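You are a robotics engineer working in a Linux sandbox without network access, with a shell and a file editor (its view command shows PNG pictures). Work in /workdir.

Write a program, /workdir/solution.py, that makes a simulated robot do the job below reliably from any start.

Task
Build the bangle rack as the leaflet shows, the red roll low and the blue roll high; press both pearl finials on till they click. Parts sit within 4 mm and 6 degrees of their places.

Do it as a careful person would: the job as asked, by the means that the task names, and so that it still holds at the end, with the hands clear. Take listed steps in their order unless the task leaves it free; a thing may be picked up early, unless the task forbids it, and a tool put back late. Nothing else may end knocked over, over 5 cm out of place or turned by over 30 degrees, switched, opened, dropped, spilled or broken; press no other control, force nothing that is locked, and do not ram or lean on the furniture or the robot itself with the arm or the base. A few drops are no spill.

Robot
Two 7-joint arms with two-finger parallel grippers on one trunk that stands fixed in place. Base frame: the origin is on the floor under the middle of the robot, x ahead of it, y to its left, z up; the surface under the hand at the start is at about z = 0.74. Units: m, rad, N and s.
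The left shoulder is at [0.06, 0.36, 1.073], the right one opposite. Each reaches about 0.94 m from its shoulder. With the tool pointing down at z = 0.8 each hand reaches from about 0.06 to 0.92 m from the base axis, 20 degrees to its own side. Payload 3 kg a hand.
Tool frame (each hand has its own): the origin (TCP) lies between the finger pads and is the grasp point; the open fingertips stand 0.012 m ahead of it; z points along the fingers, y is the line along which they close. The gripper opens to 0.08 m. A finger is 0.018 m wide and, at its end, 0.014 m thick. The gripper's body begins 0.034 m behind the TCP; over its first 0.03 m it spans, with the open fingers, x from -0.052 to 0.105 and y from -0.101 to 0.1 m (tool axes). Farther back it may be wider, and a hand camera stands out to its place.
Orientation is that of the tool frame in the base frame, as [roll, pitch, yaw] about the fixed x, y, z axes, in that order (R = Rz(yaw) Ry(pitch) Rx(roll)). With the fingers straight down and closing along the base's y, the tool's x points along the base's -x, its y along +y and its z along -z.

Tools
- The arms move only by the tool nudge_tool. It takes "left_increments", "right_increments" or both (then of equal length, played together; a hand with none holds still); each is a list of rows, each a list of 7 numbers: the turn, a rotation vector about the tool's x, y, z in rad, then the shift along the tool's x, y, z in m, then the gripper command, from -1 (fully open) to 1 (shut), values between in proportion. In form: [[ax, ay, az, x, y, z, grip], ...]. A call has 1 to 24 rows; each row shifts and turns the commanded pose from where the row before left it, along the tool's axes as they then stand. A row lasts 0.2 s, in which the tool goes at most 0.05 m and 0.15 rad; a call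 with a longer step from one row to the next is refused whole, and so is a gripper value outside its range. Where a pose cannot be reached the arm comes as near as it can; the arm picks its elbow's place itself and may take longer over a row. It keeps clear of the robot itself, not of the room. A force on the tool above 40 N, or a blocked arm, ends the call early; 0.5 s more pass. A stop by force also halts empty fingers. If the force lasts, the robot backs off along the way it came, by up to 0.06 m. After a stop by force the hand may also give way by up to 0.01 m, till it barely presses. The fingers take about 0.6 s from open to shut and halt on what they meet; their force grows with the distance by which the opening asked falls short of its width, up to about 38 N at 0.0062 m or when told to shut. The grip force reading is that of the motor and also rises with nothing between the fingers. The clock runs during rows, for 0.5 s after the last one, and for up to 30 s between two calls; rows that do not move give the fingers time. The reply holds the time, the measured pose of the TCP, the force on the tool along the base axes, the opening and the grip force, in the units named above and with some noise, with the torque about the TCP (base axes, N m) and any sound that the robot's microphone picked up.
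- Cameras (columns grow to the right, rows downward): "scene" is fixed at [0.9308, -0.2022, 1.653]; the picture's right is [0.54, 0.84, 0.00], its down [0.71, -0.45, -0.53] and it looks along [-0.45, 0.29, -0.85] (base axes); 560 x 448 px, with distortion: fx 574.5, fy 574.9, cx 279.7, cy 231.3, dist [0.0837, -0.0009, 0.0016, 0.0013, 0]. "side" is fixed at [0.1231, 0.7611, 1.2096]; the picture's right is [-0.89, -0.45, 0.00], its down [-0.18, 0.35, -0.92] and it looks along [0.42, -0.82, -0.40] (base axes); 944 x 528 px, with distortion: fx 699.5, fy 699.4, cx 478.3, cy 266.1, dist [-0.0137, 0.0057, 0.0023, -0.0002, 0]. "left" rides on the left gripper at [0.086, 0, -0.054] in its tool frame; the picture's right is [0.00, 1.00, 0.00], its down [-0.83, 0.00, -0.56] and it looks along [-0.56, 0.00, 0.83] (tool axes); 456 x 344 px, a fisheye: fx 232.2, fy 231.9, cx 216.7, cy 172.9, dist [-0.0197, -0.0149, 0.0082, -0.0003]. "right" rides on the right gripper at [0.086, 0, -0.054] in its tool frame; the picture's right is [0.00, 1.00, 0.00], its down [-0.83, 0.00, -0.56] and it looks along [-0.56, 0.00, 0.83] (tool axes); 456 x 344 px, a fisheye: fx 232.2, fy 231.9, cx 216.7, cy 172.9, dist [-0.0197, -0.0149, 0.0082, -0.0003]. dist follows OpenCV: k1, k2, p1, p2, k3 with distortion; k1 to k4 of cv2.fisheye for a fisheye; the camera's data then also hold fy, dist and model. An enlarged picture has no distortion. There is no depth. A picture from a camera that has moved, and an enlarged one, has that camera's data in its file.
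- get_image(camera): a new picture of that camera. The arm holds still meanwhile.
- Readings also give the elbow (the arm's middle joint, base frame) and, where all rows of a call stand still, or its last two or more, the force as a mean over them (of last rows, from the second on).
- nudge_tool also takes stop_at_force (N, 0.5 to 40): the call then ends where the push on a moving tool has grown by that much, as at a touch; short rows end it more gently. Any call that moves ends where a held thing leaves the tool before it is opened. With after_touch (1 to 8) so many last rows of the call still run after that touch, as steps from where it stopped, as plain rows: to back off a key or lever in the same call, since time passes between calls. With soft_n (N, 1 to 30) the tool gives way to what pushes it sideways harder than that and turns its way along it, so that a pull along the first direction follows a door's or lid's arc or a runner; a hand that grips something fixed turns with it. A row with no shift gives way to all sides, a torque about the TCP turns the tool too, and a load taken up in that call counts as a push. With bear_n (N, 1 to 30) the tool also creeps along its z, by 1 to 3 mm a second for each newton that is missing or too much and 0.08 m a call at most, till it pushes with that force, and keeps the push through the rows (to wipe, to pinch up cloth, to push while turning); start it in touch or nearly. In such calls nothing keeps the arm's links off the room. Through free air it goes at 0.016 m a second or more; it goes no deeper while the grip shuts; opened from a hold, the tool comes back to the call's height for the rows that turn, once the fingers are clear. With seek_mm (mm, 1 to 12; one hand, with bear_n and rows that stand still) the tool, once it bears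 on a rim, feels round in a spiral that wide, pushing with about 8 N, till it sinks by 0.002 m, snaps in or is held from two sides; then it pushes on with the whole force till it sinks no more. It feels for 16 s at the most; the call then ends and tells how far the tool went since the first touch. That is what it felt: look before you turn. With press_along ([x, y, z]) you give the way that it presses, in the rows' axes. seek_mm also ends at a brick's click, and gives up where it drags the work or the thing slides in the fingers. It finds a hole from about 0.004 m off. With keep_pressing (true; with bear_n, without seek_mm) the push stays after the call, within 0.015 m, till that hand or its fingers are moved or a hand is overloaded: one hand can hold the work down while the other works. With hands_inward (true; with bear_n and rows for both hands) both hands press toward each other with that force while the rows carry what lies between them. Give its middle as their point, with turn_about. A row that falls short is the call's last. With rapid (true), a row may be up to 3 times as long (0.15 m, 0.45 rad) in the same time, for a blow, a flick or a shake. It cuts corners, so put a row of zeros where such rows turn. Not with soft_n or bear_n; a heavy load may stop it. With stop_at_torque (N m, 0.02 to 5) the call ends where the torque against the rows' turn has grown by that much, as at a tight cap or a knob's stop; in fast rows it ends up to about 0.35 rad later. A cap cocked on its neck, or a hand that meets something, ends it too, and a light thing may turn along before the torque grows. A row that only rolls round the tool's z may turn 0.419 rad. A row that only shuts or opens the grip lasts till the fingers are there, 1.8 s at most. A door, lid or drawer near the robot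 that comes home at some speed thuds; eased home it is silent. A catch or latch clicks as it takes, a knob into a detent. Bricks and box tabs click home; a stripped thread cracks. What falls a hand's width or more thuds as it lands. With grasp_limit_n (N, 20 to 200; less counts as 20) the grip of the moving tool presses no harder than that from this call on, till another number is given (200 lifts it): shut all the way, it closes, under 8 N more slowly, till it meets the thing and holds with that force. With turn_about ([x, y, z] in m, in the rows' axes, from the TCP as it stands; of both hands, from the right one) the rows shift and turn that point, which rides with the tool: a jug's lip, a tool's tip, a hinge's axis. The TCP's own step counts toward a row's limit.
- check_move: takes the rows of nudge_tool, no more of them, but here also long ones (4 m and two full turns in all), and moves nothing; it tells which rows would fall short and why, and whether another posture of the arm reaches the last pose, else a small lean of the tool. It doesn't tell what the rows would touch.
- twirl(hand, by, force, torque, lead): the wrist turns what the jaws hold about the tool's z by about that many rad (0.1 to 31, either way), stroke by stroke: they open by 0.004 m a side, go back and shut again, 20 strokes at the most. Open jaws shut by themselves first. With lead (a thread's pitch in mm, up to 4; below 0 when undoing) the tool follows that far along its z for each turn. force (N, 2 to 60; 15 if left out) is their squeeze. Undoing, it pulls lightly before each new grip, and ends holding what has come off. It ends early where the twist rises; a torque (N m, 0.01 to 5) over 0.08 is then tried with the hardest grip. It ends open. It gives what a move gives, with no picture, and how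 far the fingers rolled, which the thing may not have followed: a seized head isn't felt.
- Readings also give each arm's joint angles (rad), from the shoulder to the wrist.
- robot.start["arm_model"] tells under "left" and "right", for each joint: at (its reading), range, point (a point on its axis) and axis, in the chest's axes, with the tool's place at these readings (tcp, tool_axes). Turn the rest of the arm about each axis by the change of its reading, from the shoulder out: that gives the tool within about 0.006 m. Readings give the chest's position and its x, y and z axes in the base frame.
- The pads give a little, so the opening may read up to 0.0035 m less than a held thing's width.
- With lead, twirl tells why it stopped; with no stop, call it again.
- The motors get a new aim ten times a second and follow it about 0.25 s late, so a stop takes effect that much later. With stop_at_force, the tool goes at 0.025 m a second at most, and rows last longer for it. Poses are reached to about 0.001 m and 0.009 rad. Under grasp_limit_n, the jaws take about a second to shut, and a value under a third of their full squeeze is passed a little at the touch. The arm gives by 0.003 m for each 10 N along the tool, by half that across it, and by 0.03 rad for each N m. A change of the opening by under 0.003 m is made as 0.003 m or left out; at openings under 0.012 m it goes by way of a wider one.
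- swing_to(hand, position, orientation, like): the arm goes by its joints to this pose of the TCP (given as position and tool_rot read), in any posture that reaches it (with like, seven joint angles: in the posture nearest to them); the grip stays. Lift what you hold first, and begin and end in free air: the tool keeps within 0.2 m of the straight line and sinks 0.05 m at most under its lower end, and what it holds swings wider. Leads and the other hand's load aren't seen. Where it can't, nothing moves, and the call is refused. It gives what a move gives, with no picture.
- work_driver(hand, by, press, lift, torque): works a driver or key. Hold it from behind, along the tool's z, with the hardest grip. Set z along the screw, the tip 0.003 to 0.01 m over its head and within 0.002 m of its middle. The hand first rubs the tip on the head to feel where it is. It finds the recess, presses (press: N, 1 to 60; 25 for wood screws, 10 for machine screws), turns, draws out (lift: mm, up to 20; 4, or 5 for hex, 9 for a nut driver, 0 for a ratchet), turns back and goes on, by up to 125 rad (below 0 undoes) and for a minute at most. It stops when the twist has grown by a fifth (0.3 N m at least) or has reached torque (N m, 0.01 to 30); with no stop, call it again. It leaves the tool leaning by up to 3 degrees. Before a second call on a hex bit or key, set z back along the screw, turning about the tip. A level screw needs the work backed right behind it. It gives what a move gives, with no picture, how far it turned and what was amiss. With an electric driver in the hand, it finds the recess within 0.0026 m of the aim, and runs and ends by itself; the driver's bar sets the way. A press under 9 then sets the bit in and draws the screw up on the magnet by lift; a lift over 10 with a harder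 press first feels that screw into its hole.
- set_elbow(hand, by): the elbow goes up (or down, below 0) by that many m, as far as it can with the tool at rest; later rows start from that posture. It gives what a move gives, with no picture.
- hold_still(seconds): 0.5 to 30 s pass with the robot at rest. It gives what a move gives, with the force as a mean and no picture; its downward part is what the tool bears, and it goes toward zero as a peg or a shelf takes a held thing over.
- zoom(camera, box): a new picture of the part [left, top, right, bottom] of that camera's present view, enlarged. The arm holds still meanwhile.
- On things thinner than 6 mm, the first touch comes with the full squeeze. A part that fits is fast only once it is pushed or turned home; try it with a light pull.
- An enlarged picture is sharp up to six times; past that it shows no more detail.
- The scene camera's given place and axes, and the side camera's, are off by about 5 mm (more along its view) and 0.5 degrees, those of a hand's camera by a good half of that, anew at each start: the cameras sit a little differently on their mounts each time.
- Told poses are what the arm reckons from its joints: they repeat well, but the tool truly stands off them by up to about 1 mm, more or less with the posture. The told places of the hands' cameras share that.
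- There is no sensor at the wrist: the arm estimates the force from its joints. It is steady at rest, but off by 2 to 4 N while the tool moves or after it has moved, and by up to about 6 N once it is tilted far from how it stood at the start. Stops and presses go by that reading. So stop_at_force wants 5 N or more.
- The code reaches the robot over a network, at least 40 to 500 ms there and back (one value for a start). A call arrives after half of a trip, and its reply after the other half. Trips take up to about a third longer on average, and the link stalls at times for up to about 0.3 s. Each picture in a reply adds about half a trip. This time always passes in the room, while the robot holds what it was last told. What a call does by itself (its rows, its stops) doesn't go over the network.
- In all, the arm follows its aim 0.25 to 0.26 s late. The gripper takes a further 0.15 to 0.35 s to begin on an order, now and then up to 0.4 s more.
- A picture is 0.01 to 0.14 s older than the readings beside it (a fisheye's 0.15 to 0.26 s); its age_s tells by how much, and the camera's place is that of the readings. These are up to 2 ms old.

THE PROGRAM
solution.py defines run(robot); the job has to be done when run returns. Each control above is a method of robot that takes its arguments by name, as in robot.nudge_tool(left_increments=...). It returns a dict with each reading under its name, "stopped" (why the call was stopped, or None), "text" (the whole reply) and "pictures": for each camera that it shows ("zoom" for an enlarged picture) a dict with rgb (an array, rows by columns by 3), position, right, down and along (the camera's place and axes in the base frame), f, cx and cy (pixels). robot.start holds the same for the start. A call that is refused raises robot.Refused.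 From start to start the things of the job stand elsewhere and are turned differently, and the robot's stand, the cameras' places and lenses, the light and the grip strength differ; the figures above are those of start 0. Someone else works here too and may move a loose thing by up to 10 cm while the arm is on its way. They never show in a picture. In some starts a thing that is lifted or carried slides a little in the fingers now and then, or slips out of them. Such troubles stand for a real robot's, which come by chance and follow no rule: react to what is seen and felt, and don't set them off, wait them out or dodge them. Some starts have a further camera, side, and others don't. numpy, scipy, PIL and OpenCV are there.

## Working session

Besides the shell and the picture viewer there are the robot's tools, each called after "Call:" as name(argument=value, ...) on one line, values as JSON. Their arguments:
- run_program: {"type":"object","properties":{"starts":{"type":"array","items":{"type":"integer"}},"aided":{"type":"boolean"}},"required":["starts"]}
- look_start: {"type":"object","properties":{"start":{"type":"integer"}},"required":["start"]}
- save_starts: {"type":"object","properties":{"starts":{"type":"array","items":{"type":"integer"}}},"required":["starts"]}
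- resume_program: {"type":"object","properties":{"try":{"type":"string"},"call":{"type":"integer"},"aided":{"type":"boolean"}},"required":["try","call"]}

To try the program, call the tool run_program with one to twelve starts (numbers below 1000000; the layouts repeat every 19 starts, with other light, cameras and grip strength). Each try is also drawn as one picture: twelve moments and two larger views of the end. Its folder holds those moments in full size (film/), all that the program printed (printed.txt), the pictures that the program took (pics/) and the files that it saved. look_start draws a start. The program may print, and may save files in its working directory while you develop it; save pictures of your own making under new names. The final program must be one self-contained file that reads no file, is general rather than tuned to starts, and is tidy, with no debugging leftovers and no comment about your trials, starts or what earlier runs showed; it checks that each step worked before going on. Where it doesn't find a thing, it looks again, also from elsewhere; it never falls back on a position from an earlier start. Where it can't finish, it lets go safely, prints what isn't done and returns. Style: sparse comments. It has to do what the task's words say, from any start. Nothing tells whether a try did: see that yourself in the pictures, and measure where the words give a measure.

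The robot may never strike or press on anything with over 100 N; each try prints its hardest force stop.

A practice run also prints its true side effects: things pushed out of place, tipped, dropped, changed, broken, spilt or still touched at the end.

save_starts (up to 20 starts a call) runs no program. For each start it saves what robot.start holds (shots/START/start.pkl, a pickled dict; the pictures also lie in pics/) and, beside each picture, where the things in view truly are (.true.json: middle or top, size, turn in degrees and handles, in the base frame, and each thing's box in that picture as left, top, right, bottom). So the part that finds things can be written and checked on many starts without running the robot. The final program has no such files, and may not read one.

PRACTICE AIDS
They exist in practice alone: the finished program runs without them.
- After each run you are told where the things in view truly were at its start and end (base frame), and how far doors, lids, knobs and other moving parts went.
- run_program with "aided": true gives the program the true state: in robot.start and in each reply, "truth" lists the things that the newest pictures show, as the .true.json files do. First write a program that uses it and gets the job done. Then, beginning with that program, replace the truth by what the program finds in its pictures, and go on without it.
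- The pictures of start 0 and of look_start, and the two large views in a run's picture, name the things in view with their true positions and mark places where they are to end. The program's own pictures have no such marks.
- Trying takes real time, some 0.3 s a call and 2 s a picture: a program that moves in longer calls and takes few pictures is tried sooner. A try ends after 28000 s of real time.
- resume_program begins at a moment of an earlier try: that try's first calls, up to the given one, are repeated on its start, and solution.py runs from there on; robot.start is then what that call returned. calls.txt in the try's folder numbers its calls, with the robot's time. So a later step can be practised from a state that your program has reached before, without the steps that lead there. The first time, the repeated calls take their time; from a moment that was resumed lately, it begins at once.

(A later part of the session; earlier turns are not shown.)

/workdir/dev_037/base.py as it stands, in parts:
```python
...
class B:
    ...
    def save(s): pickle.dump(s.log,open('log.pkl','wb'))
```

Call:
run_program(starts=[60012,60013,60014,60015,60016,60017,60018,70001,70102,70203,70304,70405])

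```text
start 60012: the program ran to its end; ended at 762 s after 462 calls; force stops 0; side effects: none; picture: runs/056_start60012/film.png
truly, at the start (base frame, m): rack end middle [0.633, 0.09, 0.822], turned -90.0 degrees; rack end middle [0.623, -0.21, 0.822], turned 90.0 degrees; tie rail middle [0.478, -0.06, 0.766], turned -90.0 degrees; bangle roll middle [0.596, 0.193, 0.767], turned 137.0 degrees; bangle roll middle [0.519, -0.309, 0.767], turned -25.0 degrees; pearl finial middle [0.449, 0.133, 0.76], turned 142.0 degrees; pearl finial middle [0.463, -0.182, 0.76], turned 50.0 degrees; rack plinth middle [0.588, -0.06, 0.763], turned -90.0 degrees; grey work board middle [0.588, -0.06, 0.755], turned -90.0 degrees; bangle rack leaflet middle [0.897, -0.073, 0.873], turned -88.0 degrees
truly, at the end (base frame, m): rack end middle [0.593, 0.014, 0.827], turned -90.0 degrees; rack end middle [0.593, -0.135, 0.826], turned -90.0 degrees; tie rail middle [0.589, -0.06, 0.855], turned -90.0 degrees; bangle roll middle [0.547, -0.061, 0.839], turned 90.0 degrees; bangle roll middle [0.631, -0.061, 0.879], turned -90.0 degrees; pearl finial middle [0.648, 0.014, 0.897], turned 134.0 degrees; pearl finial middle [0.648, -0.135, 0.897], turned 36.0 degrees
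trouble: the right end slipped out of the fingers
the rack is built

start 60013: the program ran to its end; ended at 730 s after 486 calls; force stops 0; side effects: none; picture: runs/056_start60013/film.png
truly, at the start (base frame, m): rack end middle [0.533, 0.14, 0.822], turned -90.0 degrees; rack end middle [0.523, -0.16, 0.822], turned 90.0 degrees; tie rail middle [0.378, -0.01, 0.766], turned -90.0 degrees; bangle roll middle [0.555, 0.172, 0.767], turned 0.0 degrees; bangle roll middle [0.607, -0.019, 0.767], turned 87.0 degrees; pearl finial middle [0.491, 0.296, 0.748], turned 59.0 degrees; pearl finial middle [0.431, -0.184, 0.76], turned -152.0 degrees; bangle rack leaflet middle [0.801, 0.027, 0.873], turned -84.0 degrees; rack plinth middle [0.488, -0.01, 0.763], turned -90.0 degrees; grey work board middle [0.488, -0.01, 0.755], turned -90.0 degrees
truly, at the end (base frame, m): rack end middle [0.493, 0.065, 0.826], turned -90.0 degrees; rack end middle [0.493, -0.085, 0.827], turned -90.0 degrees; tie rail middle [0.488, -0.01, 0.855], turned -90.0 degrees; bangle roll middle [0.446, -0.011, 0.839], turned -90.0 degrees; bangle roll middle [0.53, -0.01, 0.879], turned 90.0 degrees; pearl finial middle [0.548, 0.065, 0.897], turned -19.0 degrees; pearl finial middle [0.548, -0.085, 0.897], turned -123.0 degrees
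the rack is built

start 60014: the program ran to its end; ended at 857 s after 537 calls; force stops 0; side effects: none; picture: runs/056_start60014/film.png
truly, at the start (base frame, m): rack end middle [0.483, 0.19, 0.822], turned -90.0 degrees; rack end middle [0.473, -0.11, 0.822], turned 90.0 degrees; tie rail middle [0.328, 0.04, 0.766], turned -90.0 degrees; bangle roll middle [0.476, 0.242, 0.767], turned -175.0 degrees; bangle roll middle [0.485, -0.149, 0.767], turned 169.0 degrees; pearl finial middle [0.541, 0.077, 0.76], turned 31.0 degrees; pearl finial middle [0.244, -0.124, 0.748], turned 98.0 degrees; bangle rack leaflet middle [0.714, -0.011, 0.873], turned -84.0 degrees; rack plinth middle [0.438, 0.04, 0.763], turned -90.0 degrees; grey work board middle [0.438, 0.04, 0.755], turned -90.0 degrees
truly, at the end (base frame, m): rack end middle [0.443, 0.115, 0.826], turned -90.0 degrees; rack end middle [0.443, -0.035, 0.826], turned -90.0 degrees; tie rail middle [0.439, 0.04, 0.855], turned -90.0 degrees; bangle roll middle [0.396, 0.042, 0.839], turned 90.0 degrees; bangle roll middle [0.48, 0.038, 0.879], turned 90.0 degrees; pearl finial middle [0.498, 0.115, 0.897], turned 39.0 degrees; pearl finial middle [0.498, -0.035, 0.897], turned -128.0 degrees
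the rack is built

start 60015: the program ran to its end; ended at 665 s after 403 calls; force stops 0; side effects: none; picture: runs/056_start60015/film.png
truly, at the start (base frame, m): rack end middle [0.633, 0.09, 0.822], turned -90.0 degrees; rack end middle [0.623, -0.21, 0.822], turned 90.0 degrees; tie rail middle [0.478, -0.06, 0.766], turned -90.0 degrees; bangle roll middle [0.573, 0.136, 0.767], turned 167.0 degrees; bangle roll middle [0.532, -0.26, 0.767], turned -169.0 degrees; pearl finial middle [0.706, -0.032, 0.76], turned 39.0 degrees; pearl finial middle [0.655, -0.337, 0.76], turned 154.0 degrees; rack plinth middle [0.588, -0.06, 0.763], turned -90.0 degrees; grey work board middle [0.588, -0.06, 0.755], turned -90.0 degrees; bangle rack leaflet middle [0.9, -0.121, 0.873], turned -86.0 degrees
truly, at the end (base frame, m): rack end middle [0.593, 0.015, 0.826], turned -90.0 degrees; rack end middle [0.593, -0.135, 0.827], turned -90.0 degrees; tie rail middle [0.588, -0.06, 0.855], turned -90.0 degrees; bangle roll middle [0.547, -0.06, 0.839], turned 90.0 degrees; bangle roll middle [0.63, -0.06, 0.879], turned -90.0 degrees; pearl finial middle [0.648, 0.015, 0.897], turned 51.0 degrees; pearl finial middle [0.648, -0.134, 0.897], turned 173.0 degrees
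the rack is built

start 60016: the program ran to its end; ended at 782 s after 547 calls; force stops 0; side effects: none; picture: runs/056_start60016/film.png
truly, at the start (base frame, m): rack end middle [0.583, 0.09, 0.822], turned -90.0 degrees; rack end middle [0.573, -0.21, 0.822], turned 90.0 degrees; tie rail middle [0.428, -0.06, 0.766], turned -90.0 degrees; bangle roll middle [0.436, 0.142, 0.767], turned -177.0 degrees; bangle roll middle [0.528, -0.354, 0.765], turned 82.0 degrees; pearl finial middle [0.403, 0.004, 0.76], turned 177.0 degrees; pearl finial middle [0.422, -0.18, 0.76], turned -72.0 degrees; rack plinth middle [0.538, -0.06, 0.763], turned -90.0 degrees; grey work board middle [0.538, -0.06, 0.755], turned -90.0 degrees
truly, at the end (base frame, m): rack end middle [0.543, 0.015, 0.826], turned -90.0 degrees; rack end middle [0.543, -0.135, 0.826], turned -90.0 degrees; tie rail middle [0.539, -0.06, 0.855], turned -90.0 degrees; bangle roll middle [0.497, -0.06, 0.839], turned -90.0 degrees; bangle roll middle [0.58, -0.059, 0.879], turned 90.0 degrees; pearl finial middle [0.598, 0.015, 0.897], turned -156.0 degrees; pearl finial middle [0.598, -0.135, 0.897], turned -62.0 degrees
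trouble: the right hand was stopped: stopped in row 12 (right hand): the held thing left the tool; the commanded pose is now the measured one
trouble: the right hand was stopped: stopped in row 12 (right hand): the held thing left the tool; the commanded pose is now the measured one
the rack is built

start 60017: the program ran to its end; ended at 780 s after 488 calls; force stops 0; side effects: none; picture: runs/056_start60017/film.png
truly, at the start (base frame, m): rack end middle [0.683, 0.09, 0.822], turned -90.0 degrees; rack end middle [0.673, -0.21, 0.822], turned 90.0 degrees; tie rail middle [0.528, -0.06, 0.766], turned -90.0 degrees; bangle roll middle [0.59, 0.145, 0.767], turned -12.0 degrees; bangle roll middle [0.572, -0.333, 0.767], turned 87.0 degrees; pearl finial middle [0.72, 0.261, 0.748], turned 47.0 degrees; pearl finial middle [0.748, -0.161, 0.76], turned 60.0 degrees; rack plinth middle [0.638, -0.06, 0.763], turned -90.0 degrees; grey work board middle [0.638, -0.06, 0.755], turned -90.0 degrees
truly, at the end (base frame, m): rack end middle [0.644, 0.015, 0.826], turned -90.0 degrees; rack end middle [0.644, -0.135, 0.827], turned -90.0 degrees; tie rail middle [0.639, -0.06, 0.855], turned -90.0 degrees; bangle roll middle [0.597, -0.061, 0.839], turned -90.0 degrees; bangle roll middle [0.681, -0.06, 0.879], turned 90.0 degrees; pearl finial middle [0.699, 0.014, 0.897], turned 20.0 degrees; pearl finial middle [0.699, -0.134, 0.897], turned 64.0 degrees
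trouble: the left hand was stopped: stopped in row 15 (left hand): the held thing left the tool; the commanded pose is now the measured one
the rack is built

start 60018: the program ran to its end; ended at 727 s after 467 calls; force stops 0; side effects: none; picture: runs/056_start60018/film.png
truly, at the start (base frame, m): rack end middle [0.583, 0.19, 0.822], turned -90.0 degrees; rack end middle [0.573, -0.11, 0.822], turned 90.0 degrees; tie rail middle [0.428, 0.04, 0.766], turned -90.0 degrees; bangle roll middle [0.568, 0.267, 0.771], turned -169.0 degrees; bangle roll middle [0.466, -0.229, 0.767], turned 160.0 degrees; pearl finial middle [0.546, 0.331, 0.748], turned -104.0 degrees; pearl finial middle [0.605, 0.164, 0.76], turned -94.0 degrees; rack plinth middle [0.538, 0.04, 0.763], turned -90.0 degrees; grey work board middle [0.538, 0.04, 0.755], turned -90.0 degrees; bangle rack leaflet middle [0.84, 0.095, 0.873], turned -93.0 degrees
truly, at the end (base frame, m): rack end middle [0.543, 0.115, 0.826], turned -90.0 degrees; rack end middle [0.543, -0.035, 0.826], turned -90.0 degrees; tie rail middle [0.539, 0.04, 0.855], turned -90.0 degrees; bangle roll middle [0.496, 0.04, 0.839], turned 90.0 degrees; bangle roll middle [0.58, 0.039, 0.879], turned 90.0 degrees; pearl finial middle [0.598, -0.035, 0.897], turned -49.0 degrees; pearl finial middle [0.598, 0.115, 0.897], turned -106.0 degrees
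trouble: the finial is not seen where it lay
the rack is built

start 70001: the program ran to its end; ended at 995 s after 604 calls; force stops 0; side effects: none; picture: runs/056_start70001/film.png
truly, at the start (base frame, m): rack end middle [0.533, 0.14, 0.822], turned -90.0 degrees; rack end middle [0.523, -0.16, 0.822], turned 90.0 degrees; tie rail middle [0.378, -0.01, 0.766], turned -90.0 degrees; bangle roll middle [0.508, 0.225, 0.77], turned 0.0 degrees; bangle roll middle [0.48, -0.302, 0.765], turned -104.0 degrees; pearl finial middle [0.489, 0.171, 0.76], turned -12.0 degrees; pearl finial middle [0.602, -0.062, 0.76], turned -116.0 degrees; rack plinth middle [0.488, -0.01, 0.763], turned -90.0 degrees; grey work board middle [0.488, -0.01, 0.755], turned -90.0 degrees; bangle rack leaflet middle [0.779, -0.084, 0.873], turned -80.0 degrees
truly, at the end (base frame, m): rack end middle [0.493, 0.065, 0.827], turned -90.0 degrees; rack end middle [0.493, -0.085, 0.826], turned -90.0 degrees; tie rail middle [0.488, -0.01, 0.855], turned -90.0 degrees; bangle roll middle [0.447, -0.009, 0.839], turned -90.0 degrees; bangle roll middle [0.53, -0.011, 0.879], turned -90.0 degrees; pearl finial middle [0.548, 0.064, 0.897], turned -77.0 degrees; pearl finial middle [0.548, -0.085, 0.897], turned -68.0 degrees
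trouble: the right hand was stopped: stopped in row 5 (right hand): the held thing left the tool; the commanded pose is now the measured one
trouble: the right hand was stopped: stopped in row 7 (right hand): the held thing left the tool; the commanded pose is now the measured one
trouble: the right hand was stopped: stopped in row 5 (right hand): the held thing left the tool; the commanded pose is now the measured one
trouble: the finial is not seen where it lay
the rack is built

start 70102: the program ran to its end; ended at 909 s after 514 calls; force stops 0; side effects: none; picture: runs/056_start70102/film.png
truly, at the start (base frame, m): rack end middle [0.533, 0.14, 0.822], turned -90.0 degrees; rack end middle [0.523, -0.16, 0.822], turned 90.0 degrees; tie rail middle [0.378, -0.01, 0.766], turned -90.0 degrees; bangle roll middle [0.555, 0.171, 0.767], turned 0.0 degrees; bangle roll middle [0.607, -0.02, 0.767], turned 87.0 degrees; pearl finial middle [0.491, 0.296, 0.748], turned 59.0 degrees; pearl finial middle [0.431, -0.184, 0.76], turned -152.0 degrees; rack plinth middle [0.488, -0.01, 0.763], turned -90.0 degrees; grey work board middle [0.488, -0.01, 0.755], turned -90.0 degrees; bangle rack leaflet middle [0.801, 0.027, 0.873], turned -84.0 degrees
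truly, at the end (base frame, m): rack end middle [0.493, 0.065, 0.826], turned -90.0 degrees; rack end middle [0.493, -0.085, 0.826], turned -90.0 degrees; tie rail middle [0.488, -0.01, 0.855], turned -89.0 degrees; bangle roll middle [0.446, -0.012, 0.839], turned -90.0 degrees; bangle roll middle [0.53, -0.009, 0.879], turned 90.0 degrees; pearl finial middle [0.548, 0.065, 0.897], turned -10.0 degrees; pearl finial middle [0.548, -0.085, 0.897], turned -123.0 degrees
the rack is built

start 70203: the program ran to its end; ended at 884 s after 481 calls; force stops 0; side effects: none; picture: runs/056_start70203/film.png
truly, at the start (base frame, m): rack end middle [0.683, 0.19, 0.822], turned -90.0 degrees; rack end middle [0.673, -0.11, 0.822], turned 90.0 degrees; tie rail middle [0.528, 0.04, 0.766], turned -90.0 degrees; bangle roll middle [0.711, 0.314, 0.767], turned 155.0 degrees; bangle roll middle [0.639, -0.354, 0.755], turned 155.0 degrees; pearl finial middle [0.787, 0.128, 0.749], turned -157.0 degrees; pearl finial middle [0.76, 0.007, 0.76], turned 151.0 degrees; rack plinth middle [0.638, 0.04, 0.763], turned -90.0 degrees; grey work board middle [0.638, 0.04, 0.755], turned -90.0 degrees
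truly, at the end (base frame, m): rack end middle [0.643, 0.115, 0.826], turned -90.0 degrees; rack end middle [0.643, -0.035, 0.826], turned -90.0 degrees; tie rail middle [0.638, 0.041, 0.855], turned -90.0 degrees; bangle roll middle [0.597, 0.042, 0.839], turned 90.0 degrees; bangle roll middle [0.68, 0.04, 0.879], turned 90.0 degrees; pearl finial middle [0.698, 0.115, 0.897], turned -155.0 degrees; pearl finial middle [0.698, -0.035, 0.897], turned 152.0 degrees
the rack is built

start 70304: the program ran to its end; ended at 775 s after 409 calls; force stops 0; side effects: none; picture: runs/056_start70304/film.png
truly, at the start (base frame, m): rack end middle [0.483, 0.19, 0.822], turned -90.0 degrees; rack end middle [0.473, -0.11, 0.822], turned 90.0 degrees; tie rail middle [0.328, 0.04, 0.766], turned -90.0 degrees; bangle roll middle [0.533, 0.44, 0.755], turned 169.0 degrees; bangle roll middle [0.474, -0.246, 0.766], turned 70.0 degrees; pearl finial middle [0.324, 0.259, 0.76], turned 107.0 degrees; pearl finial middle [0.344, -0.083, 0.76], turned 69.0 degrees; rack plinth middle [0.438, 0.04, 0.763], turned -90.0 degrees; grey work board middle [0.438, 0.04, 0.755], turned -90.0 degrees; bangle rack leaflet middle [0.718, -0.032, 0.873], turned -87.0 degrees
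truly, at the end (base frame, m): rack end middle [0.443, 0.115, 0.826], turned -90.0 degrees; rack end middle [0.443, -0.035, 0.826], turned -90.0 degrees; tie rail middle [0.438, 0.041, 0.855], turned -90.0 degrees; bangle roll middle [0.397, 0.04, 0.839], turned 90.0 degrees; bangle roll middle [0.481, 0.042, 0.879], turned 90.0 degrees; pearl finial middle [0.498, 0.115, 0.897], turned 106.0 degrees; pearl finial middle [0.498, -0.035, 0.897], turned 115.0 degrees
the rack is built

start 70405: the program ran to its end; ended at 656 s after 438 calls; force stops 0; side effects: none; picture: runs/056_start70405/film.png
truly, at the start (base frame, m): rack end middle [0.633, 0.09, 0.822], turned -90.0 degrees; rack end middle [0.623, -0.21, 0.822], turned 90.0 degrees; tie rail middle [0.478, -0.06, 0.766], turned -90.0 degrees; bangle roll middle [0.596, 0.193, 0.767], turned 137.0 degrees; bangle roll middle [0.519, -0.309, 0.767], turned -25.0 degrees; pearl finial middle [0.449, 0.133, 0.76], turned 142.0 degrees; pearl finial middle [0.463, -0.182, 0.76], turned 50.0 degrees; rack plinth middle [0.588, -0.06, 0.763], turned -90.0 degrees; grey work board middle [0.588, -0.06, 0.755], turned -90.0 degrees; bangle rack leaflet middle [0.897, -0.073, 0.873], turned -88.0 degrees
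truly, at the end (base frame, m): rack end middle [0.593, 0.015, 0.827], turned -90.0 degrees; rack end middle [0.593, -0.135, 0.826], turned -90.0 degrees; tie rail middle [0.588, -0.06, 0.855], turned -90.0 degrees; bangle roll middle [0.546, -0.059, 0.839], turned 90.0 degrees; bangle roll middle [0.63, -0.06, 0.879], turned -90.0 degrees; pearl finial middle [0.648, 0.014, 0.897], turned 141.0 degrees; pearl finial middle [0.648, -0.135, 0.897], turned 53.0 degrees
trouble: the right hand was stopped: stopped in row 6 (right hand): the held thing left the tool; the commanded pose is now the measured one
the rack is built
```

```bash
cd /workdir; python3 - <<'E'
from PIL import Image, ImageDraw
import glob
ds=sorted(glob.glob('runs/055_*'))+sorted(glob.glob('runs/056_*'))
W,H=320,240
sh=Image.new('RGB',(W*6,H*4))
for i,d in enumerate(ds):
    f=sorted(glob.glob(d+'/pics/*_left.png')+glob.glob(d+'/pics/*_right.png')+glob.glob(d+'/pics/*_zoom.png'),key=lambda s:int(s.split('/')[-1].split('_')[0]))[-1]
    im=Image.open(f); im.thumbnail((W,H)); ImageDraw.Draw(im).text((2,2),d[-5:],fill=(255,255,0))
    sh.paste(im,((i%6)*W,(i//6)*H))
sh.save('/tmp/s.png')
E
grep -c "left the tool\|slipped" runs/05[56]_*/printed.txt | grep -v ":0"; grep -l "finial is not seen" runs/05[56]_*/printed.txt | wc -l
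```

```text
runs/055_start60002/printed.txt:1
runs/055_start60007/printed.txt:1
runs/055_start60011/printed.txt:1
runs/056_start60012/printed.txt:1
runs/056_start60016/printed.txt:2
runs/056_start60017/printed.txt:1
runs/056_start70001/printed.txt:3
runs/056_start70405/printed.txt:1
7
```

View /tmp/s.png

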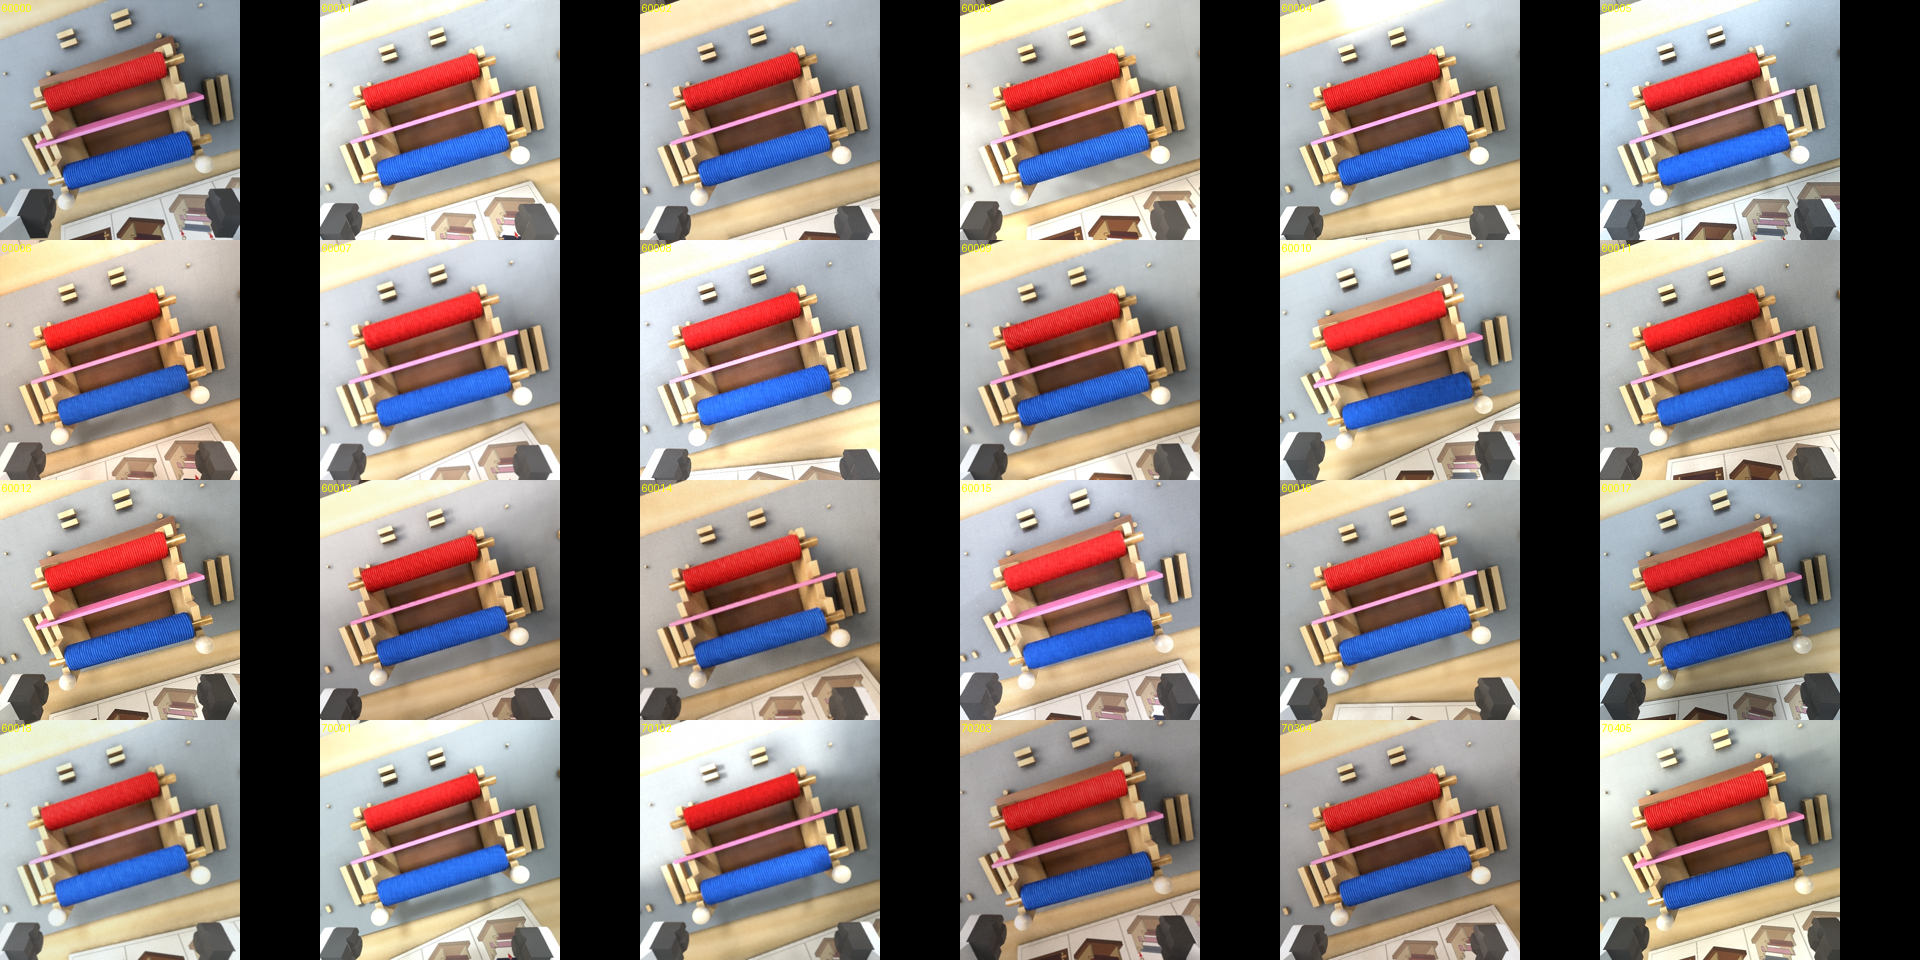

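```bash
cd /workdir; cmp solution.py runs/056_start70405/solution.py && cmp solution.py runs/055_start60000/solution.py && echo "same as tested"; grep -n "^import\|^from" solution.py; grep -n "open(\|pickle\|truth\|imwrite\|\.save(\|note(" solution.py; awk 'length>120' solution.py | wc -l
```

```text
same as tested
6:import copy
7:from itertools import islice, product
9:import cv2
10:import numpy as np
11:from scipy.ndimage import uniform_filter1d
12:from scipy.signal import fftconvolve
13:from scipy.spatial.transform import Rotation
0
```

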